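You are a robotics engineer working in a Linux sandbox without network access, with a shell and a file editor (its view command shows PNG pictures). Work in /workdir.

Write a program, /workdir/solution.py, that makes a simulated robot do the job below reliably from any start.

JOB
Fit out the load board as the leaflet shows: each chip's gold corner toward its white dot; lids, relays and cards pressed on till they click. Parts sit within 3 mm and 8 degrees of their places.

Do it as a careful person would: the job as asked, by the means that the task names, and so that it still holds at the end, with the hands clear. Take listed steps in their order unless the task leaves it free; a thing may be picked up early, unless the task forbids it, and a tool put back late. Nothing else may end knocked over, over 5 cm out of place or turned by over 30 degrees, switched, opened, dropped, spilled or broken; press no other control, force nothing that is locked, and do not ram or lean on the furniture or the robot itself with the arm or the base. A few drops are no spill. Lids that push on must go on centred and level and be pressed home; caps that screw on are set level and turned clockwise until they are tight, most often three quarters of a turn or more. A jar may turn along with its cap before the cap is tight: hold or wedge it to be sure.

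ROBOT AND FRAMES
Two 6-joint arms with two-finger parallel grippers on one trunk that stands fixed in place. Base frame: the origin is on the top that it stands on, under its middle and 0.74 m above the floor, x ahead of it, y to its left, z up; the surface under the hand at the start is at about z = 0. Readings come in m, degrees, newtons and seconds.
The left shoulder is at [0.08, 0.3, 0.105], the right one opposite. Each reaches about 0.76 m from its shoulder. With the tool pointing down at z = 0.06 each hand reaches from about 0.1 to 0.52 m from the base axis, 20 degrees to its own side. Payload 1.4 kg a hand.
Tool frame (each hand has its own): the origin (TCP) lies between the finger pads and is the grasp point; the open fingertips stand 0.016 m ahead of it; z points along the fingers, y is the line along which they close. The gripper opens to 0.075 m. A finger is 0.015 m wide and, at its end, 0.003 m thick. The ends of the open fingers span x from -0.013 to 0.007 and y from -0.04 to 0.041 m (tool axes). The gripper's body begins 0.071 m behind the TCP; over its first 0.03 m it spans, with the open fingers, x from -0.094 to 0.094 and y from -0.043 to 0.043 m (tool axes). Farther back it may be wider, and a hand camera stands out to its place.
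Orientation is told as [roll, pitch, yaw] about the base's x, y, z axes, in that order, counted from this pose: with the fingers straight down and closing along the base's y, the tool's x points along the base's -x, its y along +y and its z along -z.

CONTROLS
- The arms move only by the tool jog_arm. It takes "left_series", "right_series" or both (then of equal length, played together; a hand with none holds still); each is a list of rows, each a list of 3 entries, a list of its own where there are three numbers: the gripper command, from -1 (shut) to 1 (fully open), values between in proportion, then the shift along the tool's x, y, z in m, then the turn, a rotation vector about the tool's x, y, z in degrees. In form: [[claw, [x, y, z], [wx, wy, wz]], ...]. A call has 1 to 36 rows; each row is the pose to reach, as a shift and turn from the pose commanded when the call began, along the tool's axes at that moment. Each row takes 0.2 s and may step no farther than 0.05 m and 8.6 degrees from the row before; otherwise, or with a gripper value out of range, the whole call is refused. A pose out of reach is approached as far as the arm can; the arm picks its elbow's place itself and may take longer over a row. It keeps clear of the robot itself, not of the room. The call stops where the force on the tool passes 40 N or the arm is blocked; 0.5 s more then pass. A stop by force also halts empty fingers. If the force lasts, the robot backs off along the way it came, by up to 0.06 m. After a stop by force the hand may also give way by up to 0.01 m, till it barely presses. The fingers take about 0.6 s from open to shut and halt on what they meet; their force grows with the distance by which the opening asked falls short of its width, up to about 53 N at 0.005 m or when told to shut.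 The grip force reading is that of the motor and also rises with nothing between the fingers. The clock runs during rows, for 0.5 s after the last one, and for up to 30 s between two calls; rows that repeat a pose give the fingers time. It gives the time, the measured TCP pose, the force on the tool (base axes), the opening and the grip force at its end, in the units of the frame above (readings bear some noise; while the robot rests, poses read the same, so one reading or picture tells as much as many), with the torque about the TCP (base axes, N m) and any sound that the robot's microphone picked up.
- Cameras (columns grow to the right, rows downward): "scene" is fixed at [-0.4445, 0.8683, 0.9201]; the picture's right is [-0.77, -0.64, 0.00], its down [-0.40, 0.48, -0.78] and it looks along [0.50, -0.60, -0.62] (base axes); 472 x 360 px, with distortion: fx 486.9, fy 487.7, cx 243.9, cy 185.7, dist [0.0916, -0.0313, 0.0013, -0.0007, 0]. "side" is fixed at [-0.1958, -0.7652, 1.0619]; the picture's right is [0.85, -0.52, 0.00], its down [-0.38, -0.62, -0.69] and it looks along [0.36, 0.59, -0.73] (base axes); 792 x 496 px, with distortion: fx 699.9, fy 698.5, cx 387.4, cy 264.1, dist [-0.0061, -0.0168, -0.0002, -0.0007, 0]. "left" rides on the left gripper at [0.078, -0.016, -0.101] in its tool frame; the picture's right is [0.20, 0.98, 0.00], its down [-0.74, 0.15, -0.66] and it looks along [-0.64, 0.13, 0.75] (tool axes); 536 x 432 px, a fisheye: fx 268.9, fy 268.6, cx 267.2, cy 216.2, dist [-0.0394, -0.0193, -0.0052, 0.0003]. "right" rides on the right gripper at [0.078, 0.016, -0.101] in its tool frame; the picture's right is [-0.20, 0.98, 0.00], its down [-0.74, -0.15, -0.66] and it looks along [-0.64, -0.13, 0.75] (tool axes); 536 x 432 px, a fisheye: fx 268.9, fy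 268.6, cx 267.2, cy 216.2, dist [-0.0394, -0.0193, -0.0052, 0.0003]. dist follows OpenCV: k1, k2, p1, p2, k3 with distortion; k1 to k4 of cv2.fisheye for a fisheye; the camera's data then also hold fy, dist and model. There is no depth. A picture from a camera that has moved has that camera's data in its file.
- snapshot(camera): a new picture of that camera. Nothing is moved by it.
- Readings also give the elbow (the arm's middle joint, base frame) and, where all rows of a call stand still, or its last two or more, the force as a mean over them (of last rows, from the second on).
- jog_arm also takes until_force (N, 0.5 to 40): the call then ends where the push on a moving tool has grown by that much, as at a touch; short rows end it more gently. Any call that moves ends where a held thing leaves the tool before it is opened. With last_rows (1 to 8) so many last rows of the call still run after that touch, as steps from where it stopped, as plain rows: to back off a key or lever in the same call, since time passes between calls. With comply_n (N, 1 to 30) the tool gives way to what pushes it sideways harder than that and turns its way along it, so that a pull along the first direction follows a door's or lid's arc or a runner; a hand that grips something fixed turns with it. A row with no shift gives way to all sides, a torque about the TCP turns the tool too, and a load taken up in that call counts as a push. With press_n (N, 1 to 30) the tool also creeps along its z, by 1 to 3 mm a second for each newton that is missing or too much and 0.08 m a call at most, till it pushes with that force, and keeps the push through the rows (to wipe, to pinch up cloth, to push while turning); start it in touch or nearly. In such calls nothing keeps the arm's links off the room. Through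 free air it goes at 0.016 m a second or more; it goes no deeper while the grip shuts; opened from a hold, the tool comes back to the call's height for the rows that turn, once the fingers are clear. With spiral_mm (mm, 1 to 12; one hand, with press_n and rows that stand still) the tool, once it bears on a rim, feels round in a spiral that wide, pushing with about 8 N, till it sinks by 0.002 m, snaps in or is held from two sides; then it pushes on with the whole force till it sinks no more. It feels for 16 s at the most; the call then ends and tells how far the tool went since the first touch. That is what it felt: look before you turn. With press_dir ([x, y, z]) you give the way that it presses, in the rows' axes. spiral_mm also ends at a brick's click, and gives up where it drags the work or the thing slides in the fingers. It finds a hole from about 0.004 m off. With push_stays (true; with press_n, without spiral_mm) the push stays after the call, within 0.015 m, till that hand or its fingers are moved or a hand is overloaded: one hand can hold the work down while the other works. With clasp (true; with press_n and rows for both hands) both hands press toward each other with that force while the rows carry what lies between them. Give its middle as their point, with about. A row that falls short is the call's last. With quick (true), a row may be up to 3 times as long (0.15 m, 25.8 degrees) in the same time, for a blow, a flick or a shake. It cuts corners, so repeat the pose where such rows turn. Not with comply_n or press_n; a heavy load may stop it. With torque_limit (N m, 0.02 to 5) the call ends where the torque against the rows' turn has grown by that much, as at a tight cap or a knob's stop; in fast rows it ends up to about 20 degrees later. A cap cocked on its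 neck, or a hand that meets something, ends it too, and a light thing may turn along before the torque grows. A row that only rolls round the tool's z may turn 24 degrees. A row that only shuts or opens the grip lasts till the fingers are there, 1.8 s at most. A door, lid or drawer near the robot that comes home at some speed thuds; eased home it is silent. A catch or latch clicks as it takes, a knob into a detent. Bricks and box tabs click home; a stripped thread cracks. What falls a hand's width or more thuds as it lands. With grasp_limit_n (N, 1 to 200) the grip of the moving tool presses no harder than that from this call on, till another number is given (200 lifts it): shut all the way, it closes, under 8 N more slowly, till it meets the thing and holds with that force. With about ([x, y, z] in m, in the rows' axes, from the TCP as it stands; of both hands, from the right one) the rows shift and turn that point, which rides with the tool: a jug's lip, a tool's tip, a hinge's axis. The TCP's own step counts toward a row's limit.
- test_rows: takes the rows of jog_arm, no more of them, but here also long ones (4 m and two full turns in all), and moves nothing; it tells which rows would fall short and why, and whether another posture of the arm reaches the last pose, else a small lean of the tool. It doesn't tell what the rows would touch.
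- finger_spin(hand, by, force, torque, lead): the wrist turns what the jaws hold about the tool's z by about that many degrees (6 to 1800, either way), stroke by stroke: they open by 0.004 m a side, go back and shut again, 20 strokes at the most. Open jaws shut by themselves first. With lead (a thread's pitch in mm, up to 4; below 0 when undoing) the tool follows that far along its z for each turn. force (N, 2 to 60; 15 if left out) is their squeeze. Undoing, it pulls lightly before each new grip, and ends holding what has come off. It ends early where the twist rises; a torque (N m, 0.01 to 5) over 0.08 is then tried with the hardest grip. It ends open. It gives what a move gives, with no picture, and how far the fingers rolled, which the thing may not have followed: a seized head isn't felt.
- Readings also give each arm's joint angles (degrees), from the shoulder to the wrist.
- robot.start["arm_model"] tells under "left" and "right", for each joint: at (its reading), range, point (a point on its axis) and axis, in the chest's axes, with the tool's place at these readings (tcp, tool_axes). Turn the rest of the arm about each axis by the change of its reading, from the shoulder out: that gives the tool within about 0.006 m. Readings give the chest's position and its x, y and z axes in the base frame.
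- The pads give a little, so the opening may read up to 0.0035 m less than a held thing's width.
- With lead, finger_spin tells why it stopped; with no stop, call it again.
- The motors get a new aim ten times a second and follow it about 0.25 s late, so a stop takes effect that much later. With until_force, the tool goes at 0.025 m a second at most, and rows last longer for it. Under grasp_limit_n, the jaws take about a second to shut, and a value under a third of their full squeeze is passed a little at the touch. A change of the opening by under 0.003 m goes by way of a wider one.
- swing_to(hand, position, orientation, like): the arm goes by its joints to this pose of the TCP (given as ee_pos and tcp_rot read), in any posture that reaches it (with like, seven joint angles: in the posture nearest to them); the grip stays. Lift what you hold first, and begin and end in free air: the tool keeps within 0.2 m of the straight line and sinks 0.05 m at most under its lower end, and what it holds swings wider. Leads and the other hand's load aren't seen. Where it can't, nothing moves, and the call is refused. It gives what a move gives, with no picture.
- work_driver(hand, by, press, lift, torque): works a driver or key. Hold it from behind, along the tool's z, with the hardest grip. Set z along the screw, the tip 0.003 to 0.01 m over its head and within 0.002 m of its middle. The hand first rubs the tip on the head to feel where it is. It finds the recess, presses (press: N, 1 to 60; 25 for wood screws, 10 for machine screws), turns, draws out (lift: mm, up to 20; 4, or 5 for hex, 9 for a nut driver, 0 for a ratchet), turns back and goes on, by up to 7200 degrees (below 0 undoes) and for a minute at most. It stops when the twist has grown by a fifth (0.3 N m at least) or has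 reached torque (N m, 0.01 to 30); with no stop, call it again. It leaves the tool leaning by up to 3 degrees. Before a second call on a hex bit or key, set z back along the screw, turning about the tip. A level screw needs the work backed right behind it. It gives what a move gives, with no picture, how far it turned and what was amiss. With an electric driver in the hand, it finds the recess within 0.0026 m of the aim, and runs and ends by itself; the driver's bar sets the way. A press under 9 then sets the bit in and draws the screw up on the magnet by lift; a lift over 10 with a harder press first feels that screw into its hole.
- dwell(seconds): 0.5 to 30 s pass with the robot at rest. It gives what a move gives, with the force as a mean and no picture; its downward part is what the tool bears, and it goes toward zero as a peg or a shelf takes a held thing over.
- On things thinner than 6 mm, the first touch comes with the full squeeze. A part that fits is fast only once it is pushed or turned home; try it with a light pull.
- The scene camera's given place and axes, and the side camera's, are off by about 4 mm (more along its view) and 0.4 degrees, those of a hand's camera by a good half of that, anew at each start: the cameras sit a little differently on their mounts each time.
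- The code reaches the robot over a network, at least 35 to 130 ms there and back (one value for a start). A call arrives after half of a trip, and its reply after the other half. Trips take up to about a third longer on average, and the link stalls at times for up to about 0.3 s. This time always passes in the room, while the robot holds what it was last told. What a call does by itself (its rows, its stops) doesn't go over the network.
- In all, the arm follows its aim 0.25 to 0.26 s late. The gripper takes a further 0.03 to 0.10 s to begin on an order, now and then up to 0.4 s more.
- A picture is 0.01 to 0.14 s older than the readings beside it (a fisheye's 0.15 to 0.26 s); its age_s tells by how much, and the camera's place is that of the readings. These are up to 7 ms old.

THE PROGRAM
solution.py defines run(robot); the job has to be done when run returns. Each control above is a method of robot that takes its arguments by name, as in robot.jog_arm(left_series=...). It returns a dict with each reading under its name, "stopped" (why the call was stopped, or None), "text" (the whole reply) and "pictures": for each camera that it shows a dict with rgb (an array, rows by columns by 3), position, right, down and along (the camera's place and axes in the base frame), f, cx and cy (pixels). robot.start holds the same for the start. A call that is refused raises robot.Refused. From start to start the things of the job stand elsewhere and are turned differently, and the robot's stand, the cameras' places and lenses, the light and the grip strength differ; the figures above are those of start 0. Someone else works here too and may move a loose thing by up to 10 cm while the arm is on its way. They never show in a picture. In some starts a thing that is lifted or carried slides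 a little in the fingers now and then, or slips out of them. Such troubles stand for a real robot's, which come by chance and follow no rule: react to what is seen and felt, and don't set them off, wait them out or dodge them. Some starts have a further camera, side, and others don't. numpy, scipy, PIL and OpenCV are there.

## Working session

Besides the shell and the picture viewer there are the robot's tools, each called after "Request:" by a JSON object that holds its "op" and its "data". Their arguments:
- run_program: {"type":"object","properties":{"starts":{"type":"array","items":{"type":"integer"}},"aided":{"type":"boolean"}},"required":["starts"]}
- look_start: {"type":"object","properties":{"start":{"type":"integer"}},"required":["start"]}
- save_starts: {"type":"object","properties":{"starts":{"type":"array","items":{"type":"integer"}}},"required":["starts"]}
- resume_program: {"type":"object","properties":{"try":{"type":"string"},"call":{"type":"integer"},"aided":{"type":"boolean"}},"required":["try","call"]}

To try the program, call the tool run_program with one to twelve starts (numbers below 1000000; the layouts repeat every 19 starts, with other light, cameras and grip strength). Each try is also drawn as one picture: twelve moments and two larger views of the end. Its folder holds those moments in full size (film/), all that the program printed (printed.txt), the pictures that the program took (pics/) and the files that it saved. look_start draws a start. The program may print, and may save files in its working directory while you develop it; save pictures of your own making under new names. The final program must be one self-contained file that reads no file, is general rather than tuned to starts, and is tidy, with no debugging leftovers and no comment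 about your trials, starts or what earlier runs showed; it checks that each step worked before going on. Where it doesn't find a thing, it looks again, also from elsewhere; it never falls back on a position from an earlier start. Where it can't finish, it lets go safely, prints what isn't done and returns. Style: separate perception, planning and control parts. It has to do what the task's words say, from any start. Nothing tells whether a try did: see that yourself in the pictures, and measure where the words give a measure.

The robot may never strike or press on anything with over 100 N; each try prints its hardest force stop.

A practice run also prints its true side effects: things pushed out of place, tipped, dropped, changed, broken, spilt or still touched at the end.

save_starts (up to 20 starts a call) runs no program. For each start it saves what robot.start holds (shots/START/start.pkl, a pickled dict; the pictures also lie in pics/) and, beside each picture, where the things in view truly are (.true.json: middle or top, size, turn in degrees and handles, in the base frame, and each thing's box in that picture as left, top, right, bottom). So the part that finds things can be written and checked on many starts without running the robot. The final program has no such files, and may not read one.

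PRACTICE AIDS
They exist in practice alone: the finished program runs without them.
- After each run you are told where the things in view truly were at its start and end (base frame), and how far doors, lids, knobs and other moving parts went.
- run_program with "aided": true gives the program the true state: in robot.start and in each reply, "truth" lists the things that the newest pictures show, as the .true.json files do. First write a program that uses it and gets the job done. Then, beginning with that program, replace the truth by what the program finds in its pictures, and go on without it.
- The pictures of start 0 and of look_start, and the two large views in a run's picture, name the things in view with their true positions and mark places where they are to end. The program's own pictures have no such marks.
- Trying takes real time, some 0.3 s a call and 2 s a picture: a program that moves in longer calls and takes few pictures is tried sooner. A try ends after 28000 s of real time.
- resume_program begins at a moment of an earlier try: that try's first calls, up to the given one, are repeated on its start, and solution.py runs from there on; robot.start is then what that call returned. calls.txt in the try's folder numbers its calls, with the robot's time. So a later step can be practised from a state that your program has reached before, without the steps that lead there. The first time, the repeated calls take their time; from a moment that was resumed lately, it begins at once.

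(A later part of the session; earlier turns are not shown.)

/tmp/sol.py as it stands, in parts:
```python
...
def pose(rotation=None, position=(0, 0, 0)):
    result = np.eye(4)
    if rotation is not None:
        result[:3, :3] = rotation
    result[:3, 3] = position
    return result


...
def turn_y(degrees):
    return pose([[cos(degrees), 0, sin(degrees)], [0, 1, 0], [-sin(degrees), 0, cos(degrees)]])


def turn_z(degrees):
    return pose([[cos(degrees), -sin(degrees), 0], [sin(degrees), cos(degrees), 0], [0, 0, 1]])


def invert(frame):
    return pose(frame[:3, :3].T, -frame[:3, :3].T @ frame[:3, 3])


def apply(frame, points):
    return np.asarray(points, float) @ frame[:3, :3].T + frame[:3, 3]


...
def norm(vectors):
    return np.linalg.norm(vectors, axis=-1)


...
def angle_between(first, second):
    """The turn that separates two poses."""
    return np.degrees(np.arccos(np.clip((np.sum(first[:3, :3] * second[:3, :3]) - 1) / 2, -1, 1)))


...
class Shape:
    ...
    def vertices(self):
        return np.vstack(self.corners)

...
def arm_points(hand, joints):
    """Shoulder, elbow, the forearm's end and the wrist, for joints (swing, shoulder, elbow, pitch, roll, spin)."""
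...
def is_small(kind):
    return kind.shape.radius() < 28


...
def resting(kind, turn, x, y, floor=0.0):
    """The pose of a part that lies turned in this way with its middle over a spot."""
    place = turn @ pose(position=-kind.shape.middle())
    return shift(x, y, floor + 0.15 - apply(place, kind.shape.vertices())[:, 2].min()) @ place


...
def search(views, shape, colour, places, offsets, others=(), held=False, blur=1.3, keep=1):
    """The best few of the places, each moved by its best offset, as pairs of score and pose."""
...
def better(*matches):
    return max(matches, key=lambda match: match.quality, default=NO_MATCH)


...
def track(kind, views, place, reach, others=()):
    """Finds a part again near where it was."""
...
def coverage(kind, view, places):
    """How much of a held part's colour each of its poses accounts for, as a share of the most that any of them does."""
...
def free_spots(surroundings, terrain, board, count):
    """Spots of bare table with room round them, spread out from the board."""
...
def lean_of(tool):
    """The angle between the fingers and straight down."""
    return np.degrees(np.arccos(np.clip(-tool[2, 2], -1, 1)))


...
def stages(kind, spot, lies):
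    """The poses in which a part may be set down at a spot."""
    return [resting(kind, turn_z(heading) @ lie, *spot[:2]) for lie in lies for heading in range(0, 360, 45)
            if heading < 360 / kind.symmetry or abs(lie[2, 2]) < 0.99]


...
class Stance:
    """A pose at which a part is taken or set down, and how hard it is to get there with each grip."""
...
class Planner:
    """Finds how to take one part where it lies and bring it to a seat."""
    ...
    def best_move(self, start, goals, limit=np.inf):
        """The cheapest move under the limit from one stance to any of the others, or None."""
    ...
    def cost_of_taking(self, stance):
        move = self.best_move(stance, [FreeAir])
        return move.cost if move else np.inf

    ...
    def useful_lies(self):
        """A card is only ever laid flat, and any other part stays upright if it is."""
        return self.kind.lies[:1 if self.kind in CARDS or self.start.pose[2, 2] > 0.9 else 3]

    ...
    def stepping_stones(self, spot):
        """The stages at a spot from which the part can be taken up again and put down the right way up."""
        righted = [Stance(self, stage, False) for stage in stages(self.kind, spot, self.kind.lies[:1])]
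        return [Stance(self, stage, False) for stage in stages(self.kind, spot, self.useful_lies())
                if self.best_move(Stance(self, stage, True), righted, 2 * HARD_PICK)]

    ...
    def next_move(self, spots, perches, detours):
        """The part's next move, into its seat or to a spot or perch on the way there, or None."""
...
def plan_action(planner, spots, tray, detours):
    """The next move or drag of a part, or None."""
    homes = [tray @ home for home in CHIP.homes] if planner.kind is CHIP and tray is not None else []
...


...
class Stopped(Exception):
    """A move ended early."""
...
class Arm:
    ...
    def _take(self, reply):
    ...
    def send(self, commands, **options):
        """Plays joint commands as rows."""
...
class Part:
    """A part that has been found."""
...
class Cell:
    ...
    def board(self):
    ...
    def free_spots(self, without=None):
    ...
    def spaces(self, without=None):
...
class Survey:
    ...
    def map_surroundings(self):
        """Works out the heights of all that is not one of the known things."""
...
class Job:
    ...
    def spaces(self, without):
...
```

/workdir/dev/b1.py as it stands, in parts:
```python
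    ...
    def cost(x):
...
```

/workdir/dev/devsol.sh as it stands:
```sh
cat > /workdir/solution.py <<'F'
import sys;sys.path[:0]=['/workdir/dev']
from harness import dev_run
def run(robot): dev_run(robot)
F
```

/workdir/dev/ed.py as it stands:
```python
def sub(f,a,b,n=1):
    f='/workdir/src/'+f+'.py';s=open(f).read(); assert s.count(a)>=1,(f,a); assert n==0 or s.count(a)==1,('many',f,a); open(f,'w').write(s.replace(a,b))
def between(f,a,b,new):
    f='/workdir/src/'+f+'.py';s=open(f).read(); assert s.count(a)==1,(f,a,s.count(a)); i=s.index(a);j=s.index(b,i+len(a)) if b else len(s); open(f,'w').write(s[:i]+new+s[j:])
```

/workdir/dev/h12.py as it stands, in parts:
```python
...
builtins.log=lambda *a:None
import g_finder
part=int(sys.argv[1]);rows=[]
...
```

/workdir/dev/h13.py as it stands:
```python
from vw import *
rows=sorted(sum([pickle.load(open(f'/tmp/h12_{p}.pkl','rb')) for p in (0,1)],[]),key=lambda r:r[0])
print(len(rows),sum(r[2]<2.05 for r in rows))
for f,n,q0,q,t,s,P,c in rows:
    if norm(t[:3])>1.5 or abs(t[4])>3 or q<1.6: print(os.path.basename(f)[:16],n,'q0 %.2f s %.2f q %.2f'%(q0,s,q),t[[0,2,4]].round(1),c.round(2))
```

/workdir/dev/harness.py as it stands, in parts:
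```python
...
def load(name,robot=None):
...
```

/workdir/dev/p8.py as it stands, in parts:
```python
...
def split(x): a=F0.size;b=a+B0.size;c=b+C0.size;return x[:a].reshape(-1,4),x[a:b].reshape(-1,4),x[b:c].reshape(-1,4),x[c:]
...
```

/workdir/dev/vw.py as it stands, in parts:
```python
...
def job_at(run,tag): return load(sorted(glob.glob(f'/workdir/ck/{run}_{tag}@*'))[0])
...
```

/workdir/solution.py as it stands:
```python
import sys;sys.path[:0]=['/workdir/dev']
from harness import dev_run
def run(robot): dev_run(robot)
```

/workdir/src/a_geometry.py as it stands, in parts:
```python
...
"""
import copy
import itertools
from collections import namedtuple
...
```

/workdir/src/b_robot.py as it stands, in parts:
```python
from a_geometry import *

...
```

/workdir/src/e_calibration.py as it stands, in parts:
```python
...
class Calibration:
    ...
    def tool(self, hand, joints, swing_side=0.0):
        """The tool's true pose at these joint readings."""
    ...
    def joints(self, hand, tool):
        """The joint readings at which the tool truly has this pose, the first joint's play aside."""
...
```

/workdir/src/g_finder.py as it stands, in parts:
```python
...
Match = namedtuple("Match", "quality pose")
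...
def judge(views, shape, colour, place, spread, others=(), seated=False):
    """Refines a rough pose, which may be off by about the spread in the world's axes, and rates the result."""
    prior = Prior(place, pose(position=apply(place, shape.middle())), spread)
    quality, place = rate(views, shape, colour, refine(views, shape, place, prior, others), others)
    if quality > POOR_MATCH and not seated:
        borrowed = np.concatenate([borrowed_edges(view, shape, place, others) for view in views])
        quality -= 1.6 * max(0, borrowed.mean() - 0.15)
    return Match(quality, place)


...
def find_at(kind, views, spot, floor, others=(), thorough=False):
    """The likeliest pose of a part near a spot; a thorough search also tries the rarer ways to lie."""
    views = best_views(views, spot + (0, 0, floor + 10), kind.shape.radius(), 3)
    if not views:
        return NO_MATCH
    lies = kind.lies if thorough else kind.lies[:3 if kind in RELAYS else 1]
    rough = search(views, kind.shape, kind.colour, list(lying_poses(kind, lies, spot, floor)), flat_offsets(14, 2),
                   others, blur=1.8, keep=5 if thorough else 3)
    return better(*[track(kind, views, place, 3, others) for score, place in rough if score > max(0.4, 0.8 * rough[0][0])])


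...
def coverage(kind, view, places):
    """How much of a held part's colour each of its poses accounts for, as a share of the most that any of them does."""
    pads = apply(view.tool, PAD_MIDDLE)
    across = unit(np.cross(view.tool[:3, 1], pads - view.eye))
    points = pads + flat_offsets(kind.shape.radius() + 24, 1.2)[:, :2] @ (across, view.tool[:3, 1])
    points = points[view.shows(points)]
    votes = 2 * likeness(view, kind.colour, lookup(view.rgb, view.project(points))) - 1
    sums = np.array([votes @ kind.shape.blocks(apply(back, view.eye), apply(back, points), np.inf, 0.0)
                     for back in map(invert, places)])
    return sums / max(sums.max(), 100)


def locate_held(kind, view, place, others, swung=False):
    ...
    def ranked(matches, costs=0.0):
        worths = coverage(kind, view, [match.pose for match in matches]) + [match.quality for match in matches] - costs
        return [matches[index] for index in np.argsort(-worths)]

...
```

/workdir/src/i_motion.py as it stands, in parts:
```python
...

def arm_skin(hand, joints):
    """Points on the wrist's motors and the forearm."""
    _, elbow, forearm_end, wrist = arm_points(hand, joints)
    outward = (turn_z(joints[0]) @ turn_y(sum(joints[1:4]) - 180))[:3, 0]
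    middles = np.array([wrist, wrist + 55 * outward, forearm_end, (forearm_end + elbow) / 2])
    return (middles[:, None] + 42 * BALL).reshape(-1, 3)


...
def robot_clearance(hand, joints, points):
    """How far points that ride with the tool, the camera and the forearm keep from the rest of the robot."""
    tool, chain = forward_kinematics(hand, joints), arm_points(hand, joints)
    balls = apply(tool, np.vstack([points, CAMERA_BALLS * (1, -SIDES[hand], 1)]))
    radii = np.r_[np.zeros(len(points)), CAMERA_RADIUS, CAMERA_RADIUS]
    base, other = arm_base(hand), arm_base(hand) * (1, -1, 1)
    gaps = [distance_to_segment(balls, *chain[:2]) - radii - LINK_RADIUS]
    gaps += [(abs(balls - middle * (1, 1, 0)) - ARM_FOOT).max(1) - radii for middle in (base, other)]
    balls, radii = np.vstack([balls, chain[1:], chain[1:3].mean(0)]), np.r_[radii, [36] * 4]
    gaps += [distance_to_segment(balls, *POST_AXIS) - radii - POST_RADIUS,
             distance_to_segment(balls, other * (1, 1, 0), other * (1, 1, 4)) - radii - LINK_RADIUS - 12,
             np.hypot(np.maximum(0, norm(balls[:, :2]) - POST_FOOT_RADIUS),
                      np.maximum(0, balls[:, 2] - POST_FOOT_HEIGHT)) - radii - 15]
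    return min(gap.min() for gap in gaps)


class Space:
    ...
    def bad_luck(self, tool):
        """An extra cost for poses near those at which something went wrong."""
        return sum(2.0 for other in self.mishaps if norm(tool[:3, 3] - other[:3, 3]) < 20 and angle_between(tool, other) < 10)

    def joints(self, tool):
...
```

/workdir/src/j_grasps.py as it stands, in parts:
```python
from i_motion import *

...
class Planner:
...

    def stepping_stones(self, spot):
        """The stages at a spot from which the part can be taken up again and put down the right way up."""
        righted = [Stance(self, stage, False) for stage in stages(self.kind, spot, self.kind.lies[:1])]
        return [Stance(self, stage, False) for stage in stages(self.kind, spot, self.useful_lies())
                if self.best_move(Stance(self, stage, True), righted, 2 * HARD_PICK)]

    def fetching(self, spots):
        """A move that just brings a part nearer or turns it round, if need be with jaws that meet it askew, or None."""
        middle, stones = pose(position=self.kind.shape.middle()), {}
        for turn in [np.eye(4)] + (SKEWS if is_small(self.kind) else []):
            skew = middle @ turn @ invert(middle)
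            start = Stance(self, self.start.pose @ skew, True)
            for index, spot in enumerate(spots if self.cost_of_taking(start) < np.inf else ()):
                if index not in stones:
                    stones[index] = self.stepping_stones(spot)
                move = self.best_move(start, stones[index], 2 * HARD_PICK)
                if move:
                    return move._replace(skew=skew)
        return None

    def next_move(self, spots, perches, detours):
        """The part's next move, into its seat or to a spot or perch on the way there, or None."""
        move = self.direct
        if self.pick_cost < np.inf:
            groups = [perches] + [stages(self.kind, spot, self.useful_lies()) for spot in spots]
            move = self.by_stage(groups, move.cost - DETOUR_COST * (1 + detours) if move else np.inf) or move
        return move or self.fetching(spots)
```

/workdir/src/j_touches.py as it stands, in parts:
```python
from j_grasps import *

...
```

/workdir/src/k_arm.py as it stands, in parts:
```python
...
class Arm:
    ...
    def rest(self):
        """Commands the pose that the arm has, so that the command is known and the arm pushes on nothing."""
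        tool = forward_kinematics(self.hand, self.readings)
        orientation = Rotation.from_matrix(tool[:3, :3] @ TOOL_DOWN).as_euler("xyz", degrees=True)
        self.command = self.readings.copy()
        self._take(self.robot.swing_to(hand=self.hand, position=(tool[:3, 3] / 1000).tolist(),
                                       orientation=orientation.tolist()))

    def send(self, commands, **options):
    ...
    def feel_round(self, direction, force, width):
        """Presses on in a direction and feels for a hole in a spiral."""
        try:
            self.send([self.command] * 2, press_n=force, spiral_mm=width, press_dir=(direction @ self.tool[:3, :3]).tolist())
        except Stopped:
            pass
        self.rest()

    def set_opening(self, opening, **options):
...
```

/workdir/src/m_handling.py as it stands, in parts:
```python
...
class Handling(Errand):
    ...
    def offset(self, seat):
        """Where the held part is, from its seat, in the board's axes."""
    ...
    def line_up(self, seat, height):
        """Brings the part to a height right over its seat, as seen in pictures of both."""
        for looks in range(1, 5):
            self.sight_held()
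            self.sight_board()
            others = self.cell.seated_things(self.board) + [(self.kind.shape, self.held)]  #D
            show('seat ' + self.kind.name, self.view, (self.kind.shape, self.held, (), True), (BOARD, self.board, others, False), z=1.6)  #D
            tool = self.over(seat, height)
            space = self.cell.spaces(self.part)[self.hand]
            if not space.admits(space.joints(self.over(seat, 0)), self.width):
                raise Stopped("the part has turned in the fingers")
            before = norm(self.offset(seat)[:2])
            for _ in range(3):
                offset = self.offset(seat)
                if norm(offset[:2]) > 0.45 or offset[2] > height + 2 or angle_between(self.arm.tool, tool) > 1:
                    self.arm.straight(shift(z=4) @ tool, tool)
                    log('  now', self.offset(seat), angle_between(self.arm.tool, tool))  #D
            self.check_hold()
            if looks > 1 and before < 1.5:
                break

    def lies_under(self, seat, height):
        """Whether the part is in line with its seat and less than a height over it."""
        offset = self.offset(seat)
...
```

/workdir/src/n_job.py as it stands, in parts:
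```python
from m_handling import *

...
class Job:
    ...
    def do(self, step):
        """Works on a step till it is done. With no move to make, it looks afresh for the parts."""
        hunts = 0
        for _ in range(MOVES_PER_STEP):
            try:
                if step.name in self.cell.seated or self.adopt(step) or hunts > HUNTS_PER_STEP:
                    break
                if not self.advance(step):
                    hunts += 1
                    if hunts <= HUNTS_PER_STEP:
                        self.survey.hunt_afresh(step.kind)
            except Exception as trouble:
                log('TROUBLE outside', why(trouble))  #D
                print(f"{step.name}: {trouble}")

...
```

```bash
cd /workdir; cat > dev/k4.py <<'F'
from vw import *
import collections
R=collections.defaultdict(list)
for f in sorted(glob.glob('/workdir/ck/03[2-4]*_survey@*')):
    job=load(f)
    for p in job.cell.loose: R[p.kind.name].append(apply(p.pose,p.kind.shape.vertices())[:,2].min())
for k,v in R.items(): print(k,np.sort(v)[:8].round(1),np.percentile(v,[25,50,75]).round(1))
F
python dev/k4.py; grep -h " inspect" runs/03[2-4]*/log.txt | python3 -c "
import sys,re,numpy as np
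Z=[]
for l in sys.stdin:
    m=re.search(r'inspect (\S+) \[(.*?)\]',l)
    if m and float(m[1])>1.5:
        v=list(map(float,m[2].split()))
        if abs(v[3])<10 and abs(v[4])<10: Z.append(v[2])
print(np.percentile(Z,[0,1,5,25,50,75,95,99,100]).round(1),len(Z))"
```

```text
contact block [-1.1 -0.2  0.1  0.2  0.4  0.4  0.4  0.6] [0.6 1.1 1.5]
chip nest [-1.3 -1.1 -1.1 -0.8 -0.1  0.   0.4  0.5] [0.5 1.1 1.6]
chip [21.7 22.  22.  22.1 22.1 22.2 22.2 22.2] [22.2 23.1 23.5]
socket lid [-2.1 -1.3 -0.9 -0.6 -0.5 -0.5 -0.3 -0. ] [-0.1  0.9  1.3]
heat sink [-0.5 -0.4  0.2  0.2  0.2  0.2  0.3  0.5] [0.5 1.  1.7]
orange relay [-2.2 -1.3 -1.3 -0.9 -0.9 -0.8 -0.7 -0.7] [-0.5  0.3  0.7]
white relay [-0.7 -0.7 -0.3 -0.2 -0.   0.   0.1  0.3] [-0.2  0.1  1.2]
red card [-0.8 -0.7 -0.5 -0.2  0.2  0.6  0.7  0.9] [-0.1  0.8  1.8]
yellow card [-1.7  0.2  0.4  0.5  1.   1.2  1.4  1.5] [0.6 1.5 1.8]
[-22.  -10.4  -1.7  -0.8  -0.1   0.5   1.8   3.1  14.3] 315
```

```bash
cd /workdir/dev; cat > /tmp/e.py <<'F'
from ed import *
# sinking and odd lies
sub('g_finder','''        quality -= 1.6 * max(0, borrowed.mean() - 0.15)
    return Match(quality, place)
''','''        sunk = -apply(place, shape.vertices())[:, 2].min()
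        quality -= 1.6 * max(0, borrowed.mean() - 0.15) + 0.4 * max(0, sunk - 3)
    return Match(quality, place)
''')
sub('g_finder','''    return better(*[track(kind, views, place, 3, others) for score, place in rough if score > max(0.4, 0.8 * rough[0][0])])
''','''    matches = [track(kind, views, place, 3, others) for score, place in rough if score > max(0.4, 0.8 * rough[0][0])]
    rarity = 0.0 if kind in RELAYS + CARDS else 0.2
    return better(*[Match(quality - rarity * (place[2, 2] < 0.5), place) for quality, place in matches])
''')
# coverage only for cards
sub('g_finder','''        worths = coverage(kind, view, [match.pose for match in matches]) + [match.quality for match in matches] - costs
''','''        worths = np.array([match.quality for match in matches]) - costs
        if kind in CARDS:
            worths += coverage(kind, view, [match.pose for match in matches])
''')
sub('g_finder','''How much of a held part's colour''','''How much of a held card's colour''')
# keep-out
sub('i_motion','''def arm_skin(hand, joints):
    """Points on the wrist's motors and the forearm."""
    _, elbow, forearm_end, wrist = arm_points(hand, joints)
    outward = (turn_z(joints[0]) @ turn_y(sum(joints[1:4]) - 180))[:3, 0]
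    middles = np.array([wrist, wrist + 55 * outward, forearm_end, (forearm_end + elbow) / 2])
''','''def wrist_motor(hand, joints):
    return arm_points(hand, joints)[3] + 55 * (turn_z(joints[0]) @ turn_y(sum(joints[1:4]) - 180))[:3, 0]


def arm_skin(hand, joints):
    """Points on the wrist's motors and the forearm."""
    _, elbow, forearm_end, wrist = arm_points(hand, joints)
    middles = np.array([wrist, wrist_motor(hand, joints), forearm_end, (forearm_end + elbow) / 2])
''')
sub('i_motion','''    balls, radii = np.vstack([balls, chain[1:], chain[1:3].mean(0)]), np.r_[radii, [36] * 4]
''','''    balls = np.vstack([balls, chain[1:], chain[1:3].mean(0), wrist_motor(hand, joints)])
    radii = np.r_[radii, 36, 36, 36, 36, 29]
''')
sub('i_motion','''        """An extra cost for poses near those at which something went wrong."""
        return sum(2.0 for other in self.mishaps if norm(tool[:3, 3] - other[:3, 3]) < 20 and angle_between(tool, other) < 10)
''','''        """An extra cost for poses near those at which something went wrong; the third time rules them out."""
        count = sum(norm(tool[:3, 3] - other[:3, 3]) < 20 and angle_between(tool, other) < 10 for other in self.mishaps)
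        return 2.5 * count if count < 3 else np.inf
''')
between('j_grasps','    def stepping_stones(self, spot):','    def next_move(','''    def stepping_stones(self, spot):
        """The stages at a spot from which the part can be taken up again and put down the right way up, with the cost."""
        righted = [Stance(self, stage, False) for stage in stages(self.kind, spot, self.kind.lies[:1])]
        onward = [(self.best_move(Stance(self, stage, True), righted, 2 * HARD_PICK), stage)
                  for stage in stages(self.kind, spot, self.useful_lies())]
        return [(move.cost, Stance(self, stage, False)) for move, stage in onward if move]

    def fetching(self, spots):
        """A move that just brings a part nearer or turns it round, if need be with jaws that meet it askew, or None."""
        middle, stones = pose(position=self.kind.shape.middle()), {}
        for turn in [np.eye(4)] + (SKEWS if is_small(self.kind) else []):
            skew = middle @ turn @ invert(middle)
            start, best, limit, patience = Stance(self, self.start.pose @ skew, True), None, 3 * HARD_PICK, 4
            for index, spot in enumerate(spots if self.cost_of_taking(start) < np.inf else ()):
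                if patience and index not in stones:
                    stones[index] = self.stepping_stones(spot)
                for onward, stone in stones[index] if patience else ():
                    move = self.best_move(start, [stone], limit - onward)
                    if move:
                        best, limit = move._replace(skew=skew), move.cost + onward
                patience = max(0, patience - (best is not None))
            if best:
                return best
        return None

''')
sub('k_arm','''        self._take(self.robot.swing_to(hand=self.hand, position=(tool[:3, 3] / 1000).tolist(),
                                       orientation=orientation.tolist()))
''','''        with contextlib.suppress(self.robot.Refused):
            self._take(self.robot.swing_to(hand=self.hand, position=(tool[:3, 3] / 1000).tolist(),
                                           orientation=orientation.tolist()))
''')
sub('k_arm','''        try:
            self.send([self.command] * 2, press_n=force, spiral_mm=width, press_dir=(direction @ self.tool[:3, :3]).tolist())
        except Stopped:
            pass
''','''        with contextlib.suppress(Stopped):
            self.send([self.command] * 2, press_n=force, spiral_mm=width, press_dir=(direction @ self.tool[:3, :3]).tolist())
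''')
sub('a_geometry','import copy\n','import contextlib\nimport copy\n')
sub('n_job','''        hunts = 0
        for _ in range(MOVES_PER_STEP):''','''        hunts, self.cell.mishaps = 0, {hand: [] for hand in SIDES}
        for _ in range(MOVES_PER_STEP):''')
sub('m_handling','''            if looks > 1 and before < 1.5:
                break
''','''            if looks > 1 and before < 1.5:
                break
        if norm(self.offset(seat)[:2]) > 3:
            raise Stopped("the part cannot be brought over its seat")
''')
F
PYTHONPATH=. python /tmp/e.py; cd ..; (cd dev; python h12.py 0 & python h12.py 1; wait; python h13.py); python dev/g5.py
```

```text
918 352
027_start10_0200 socket lid q0 0.83 s 0.33 q 2.06 [-3.3 -2.1 -1.4] [0.84 1.  ]
027_start3_0265_ heat sink q0 1.98 s 0.75 q 2.25 [ 0.1 -0.3  6.8] [1. 1.]
027_start3_0325_ heat sink q0 1.48 s 0.81 q 1.48 [ 0. -0.  0.] [1. 1.]
027_start3_0479_ orange relay q0 1.17 s 0.42 q 1.17 [ 0. -0. -0.] [-0.46 -0.46]
027_start3_0482_ orange relay q0 0.69 s 0.35 q 1.30 [6.  8.4 6. ] [-1.07 -1.34]
027_start3_0503_ orange relay q0 1.16 s 0.50 q 1.16 [-0. -0. -0.] [-0.6 -0.6]
027_start3_0506_ orange relay q0 1.11 s 0.33 q 1.70 [ 6.4 -4.  -6.7] [-0.39 -0.2 ]
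027_start3_0510_ orange relay q0 1.26 s 0.59 q 1.26 [-0. -0.  0.] [-0.51 -0.51]
027_start7_0272_ heat sink q0 1.50 s 0.85 q 1.50 [0. 0. 0.] [-0.46 -0.46]
028_start19_0284 heat sink q0 1.48 s 0.80 q 1.48 [ 0.  0. -0.] [-3.12 -3.12]
028_start19_0288 heat sink q0 1.47 s 0.80 q 1.47 [ 0.  0. -0.] [-3.32 -3.32]
028_start19_0421 orange relay q0 1.12 s 0.40 q 2.00 [ 0.3 -2.1  5.9] [-0.63 -0.64]
028_start24_0323 white relay q0 1.26 s 0.61 q 1.26 [ 0.  0. -0.] [-2.11 -2.11]
028_start24_0401 orange relay q0 1.35 s 0.45 q 1.35 [0. 0. 0.] [0.31 0.31]
028_start25_0371 orange relay q0 1.43 s 0.55 q 1.96 [2.7 4.6 0.4] [-0.9  -0.87]
028_start25_0375 orange relay q0 0.36 s 0.34 q 0.83 [-7.8 -4.9  8.8] [-2.06 -1.73]
028_start32_0086 contact block q0 1.57 s 0.77 q 1.57 [-0.  0.  0.] [-2.84 -2.84]
028_start32_0294 heat sink q0 1.56 s 0.80 q 1.56 [ 0.  0. -0.] [-0.17 -0.17]
028_start32_0786 orange relay q0 1.96 s 0.82 q 2.41 [ 0.3 -1.4 -3.2] [0.88 1.  ]
028_start36_0453 white relay q0 1.26 s 0.42 q 2.23 [-0.4 -4.2  3. ] [-0.98 -0.78]
028_start36_0469 white relay q0 1.85 s 0.58 q 2.16 [ 1.7 -2.7  6.5] [-0.77 -0.65]
028_start36_0799 white relay q0 1.88 s 0.56 q 2.30 [ 2.4 -3.1  3.4] [-0.52 -0.53]
033_start49_0399 white relay q0 1.72 s 0.69 q 2.03 [-1.   1.5  3.9] [1.   0.91]
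033_start49_0536 white relay q0 1.14 s 0.38 q 1.14 [ 0. -0.  0.] [-0.29 -0.29]
033_start50_0214 socket lid q0 1.29 s 0.46 q 2.09 [ 3.7 -1.3 -3.9] [0.97 1.  ]
033_start50_0260 heat sink q0 1.44 s 0.77 q 1.44 [0. 0. 0.] [-2.69 -2.69]
033_start50_0263 heat sink q0 1.57 s 0.75 q 1.57 [0. 0. 0.] [-2.55 -2.55]
033_start50_0360 orange relay q0 1.36 s 0.46 q 1.36 [0. 0. 0.] [-0.47 -0.47]
033_start50_0364 orange relay q0 1.89 s 0.55 q 2.20 [1.1 2.9 6.6] [0.14 0.23]
033_start51_0287 heat sink q0 1.42 s 0.78 q 1.42 [-0. -0. -0.] [-3.59 -3.59]
033_start51_0291 heat sink q0 1.56 s 0.85 q 1.56 [-0. -0. -0.] [-3.65 -3.65]
033_start51_0347 white relay q0 0.65 s 0.36 q 1.26 [-6.5 -5.6 -0.1] [-2.11 -1.93]
033_start51_0376 white relay q0 1.51 s 0.60 q 1.51 [0. 0. 0.] [-0.11 -0.11]
033_start51_0494 white relay q0 1.00 s 0.53 q 1.61 [0.8 3.6 0.4] [-0.72 -0.59]
033_start51_0498 white relay q0 1.46 s 0.44 q 1.46 [-0.  0. -0.] [1. 1.]
033_start51_0538 white relay q0 1.08 s 0.47 q 1.08 [ 0. -0.  0.] [-0.51 -0.51]
033_start51_0559 orange relay q0 1.60 s 0.64 q 2.14 [-0.   1.1  8.3] [-0.2  -0.21]
033_start51_0563 orange relay q0 1.52 s 0.71 q 1.52 [ 0.  0. -0.] [-1.03 -1.03]
033_start51_0591 orange relay q0 1.55 s 0.73 q 1.93 [-1.3  3.4  9.5] [-0.75 -0.74]
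033_start51_0854 white relay q0 1.13 s 0.69 q 1.33 [-1.3  1.9  0.3] [-1.65 -1.64]
033_start51_0858 white relay q0 1.21 s 0.73 q 1.40 [-1.4  2.3  0.5] [-2.04 -2.03]
033_start51_0882 white relay q0 1.14 s 0.70 q 1.35 [-1.3  1.8  0.4] [-1.86 -1.85]
033_start51_0886 white relay q0 1.37 s 0.85 q 1.37 [ 0. -0.  0.] [-1.95 -1.95]
033_start55_0338 white relay q0 2.03 s 0.68 q 2.33 [ 1.1 -1.6 -2.8] [1. 1.]
033_start56_0271 heat sink q0 1.53 s 0.84 q 1.53 [ 0.  0. -0.] [-0.59 -0.59]
033_start56_0278 heat sink q0 1.57 s 0.84 q 1.57 [0. 0. 0.] [-0.81 -0.81]
033_start56_0294 orange relay q0 1.90 s 0.63 q 2.49 [-0.1  0.6  3.1] [0.58 0.52]
034_start60_0337 orange relay q0 1.53 s 0.75 q 1.53 [ 0. -0.  0.] [-1.7 -1.7]
034_start60_0341 orange relay q0 1.58 s 0.73 q 1.58 [ 0.  0. -0.] [-1.85 -1.85]
034_start60_0365 orange relay q0 1.34 s 0.46 q 1.34 [-0.  0. -0.] [-0.75 -0.75]
034_start64_0330 white relay q0 2.02 s 0.67 q 2.27 [-1.1  1.6  2.8] [0.4 0.4]
034_start68_0075 contact block q0 1.08 s 0.43 q 1.52 [-4.2 -3.7 -8.8] [ 0.75 -0.32]
034_start68_0079 contact block q0 1.31 s 0.48 q 1.31 [0. 0. 0.] [1. 1.]
034_start68_0090 contact block q0 0.70 s 0.29 q 1.52 [-0.4 -0.4  3.5] [-0.14  1.  ]
034_start68_0094 contact block q0 1.40 s 0.58 q 1.40 [0. 0. 0.] [0.72 0.72]
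034_start68_0098 contact block q0 1.39 s 0.60 q 1.39 [ 0.  0. -0.] [0.58 0.58]
034_start68_0574 orange relay q0 1.55 s 0.81 q 1.55 [-0. -0.  0.] [-0.16 -0.16]
034_start70_0269 heat sink q0 1.15 s 0.61 q 1.15 [ 0. -0. -0.] [-4.29 -4.29]
034_start70_0271 heat sink q0 1.27 s 0.63 q 1.27 [-0.  0.  0.] [-4.14 -4.14]
034_start70_0384 white relay q0 1.73 s 0.43 q 2.50 [ 2.4 -1.5 -6.1] [0.95 1.  ]
034_start70_0497 orange relay q0 1.36 s 0.48 q 1.36 [-0. -0. -0.] [1. 1.]
034_start70_0501 orange relay q0 1.14 s 0.29 q 1.14 [-0.  0.  0.] [1. 1.]
034_start70_0505 orange relay q0 1.44 s 0.34 q 2.07 [-2.  -4.7  5.8] [1.   0.95]
pick inf direct None next None 6.448984861373901
pick inf direct None next None 3.5843472480773926
pick inf direct None next None 1.5658257007598877
pick inf direct None next None 1.8104257583618164
pick inf direct None next None 1.5974125862121582
pick inf direct None next None 1.7121729850769043
[[160.0, -56.0], [160.0, 16.0], [400.0, 64.0], [244.0, 100.0], [376.0, 136.0], [232.0, 172.0], [304.0, 208.0], [376.0, 208.0], [232.0, 244.0], [304.0, 280.0], [376.0, 280.0], [544.0, -368.0], [232.0, 316.0], [160.0, -464.0], [448.0, 304.0], [424.0, -464.0]]
[ 41.97  33.5   73.12  71.95   1.27 -42.48] [42.0, 33.5, 0.0, 73.2, 71.9, 88.7, 42.5]
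```

```bash
cd /workdir/dev; cat h14.py; python h14.py 34:70:269 33:51:287 34:68:75 34:68:90 34:70:501 34:60:365
```

```text
from vw import *
from viz import sheet
builtins.log=lambda *a:None
def ov(view,S,T,at,z=2.6,box=230):
    c=view.project(at);A=np.array([[z,0,box/2-z*c[0]],[0,z,box/2-z*c[1]]]);im=cv2.warpAffine(view.rgb[:,:,::-1].copy(),A,(box,box),flags=cv2.INTER_CUBIC);im=np.ascontiguousarray((255*(im/255.)**.6).astype(np.uint8))
    if T is not None:
        for q in view.project(apply(T,visible_edges(view,S,T,(),True)[0])): cv2.circle(im,tuple(np.round((A@[*q,1])*8).astype(int)),5,(0,255,0),-1,cv2.LINE_AA,3)
    return im
ims=[]
for key in sys.argv[1:]:
    f=glob.glob(f'/workdir/ck/keep/0{key.split(":")[0]}_start{key.split(":")[1]}_{int(key.split(":")[2]):04d}_held.pkl')[0];kind,view,place=load(f)
    m=locate_held(kind,view,place,());at=apply(place,kind.shape.middle());z=2.8 if is_small(kind) else 1.8
    for T,tx in ((place,key),(m.pose,'q%.2f'%m.quality)):
        im=ov(view,kind.shape,T,at,z);cv2.putText(im,tx,(3,14),0,.45,(0,255,255));ims.append(im)
sheet(ims,6,'sv')
```

View /workdir/v/sv.png

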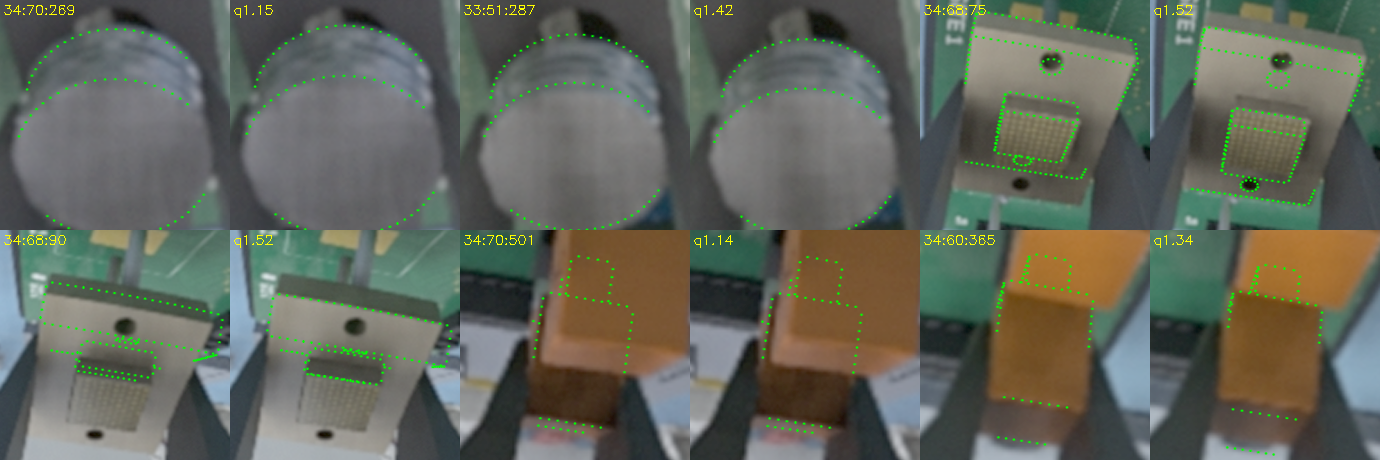

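```bash
cd /workdir; cat > dev/g5.py <<'F'
from vw import *
builtins.log=lambda *a:None
job=job_at('034_start70','10');cell=job.cell;kind=WHITE_RELAY
def desc(m,P):
    if m is None: return None
    if isinstance(m,Touch): return 'drag',round(m.cost,1),m.way
    return m.hand,round(m.cost,1),m.final,m.goal[:3,3].round(),round(m.goal[2,2]),round(lean_of(P@m.skew@m.grip.frame)),round(lean_of(m.goal@m.grip.frame)),m.grip.hold.width,round(angle_between(m.skew,np.eye(4)))
job.survey.traces.append((kind.shape,resting(kind,turn_z(56),106,-381)));job.survey.map_surroundings()
for P in [resting(kind,turn_z(h),106,-381) for h in (56+90,56)]+[resting(kind,turn_z(45+h)@ON_END,118,-361) for h in (0,90,180,270)]:
    print('---')
    for k in range(4):
        part=Part(kind,P);cell.loose.append(part);t=time.time()
        pl=Planner(job.spaces(part),kind,P,cell.board@STEPS[11].seat);spots=cell.free_spots(part)
        m=plan_action(pl,spots,cell.tray,k)
        print('pick %.1f'%pl.pick_cost,desc(m,P),round(time.time()-t));cell.loose.remove(part)
        if m is None or isinstance(m,Touch) or m.final: break
        P=m.goal
F
python dev/g5.py
```

```text
---
pick inf ('drag', np.float64(0.9), array([ 56.29, -32.5 ,   0.  ])) 17
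---
pick inf ('drag', np.float64(0.9), array([ 56.29, -32.5 ,   0.  ])) 13
---
pick inf ('right', np.float64(3.1), False, array([259., 100.,  10.]), 0, 33, 15, 16, 30) 12
pick 0.3 ('left', np.float64(5.5), True, array([327., -55.,  15.]), 1, 38, 52, 16, 0) 1
---
pick inf ('right', np.float64(2.5), False, array([259., 100.,  10.]), 0, 24, 15, 16, 20) 13
pick 0.3 ('left', np.float64(5.5), True, array([327., -55.,  15.]), 1, 38, 52, 16, 0) 1
---
pick inf ('drag', np.float64(1.3), array([ 47.5 , -82.27,   0.  ])) 13
---
pick inf ('drag', np.float64(1.0), array([ 32.5 , -56.29,   0.  ])) 19
```

```bash
cd /workdir; sh dev/devsol.sh; python dev/build.py /tmp/sol.py; df -h /workdir | tail -1; du -sh ck runs
```

```text
used once: []
unknown: set()
lines 2921 long []
/dev/vda        252G  6.6G   75G   9% /
2.5G	ck
1.5G	runs
```

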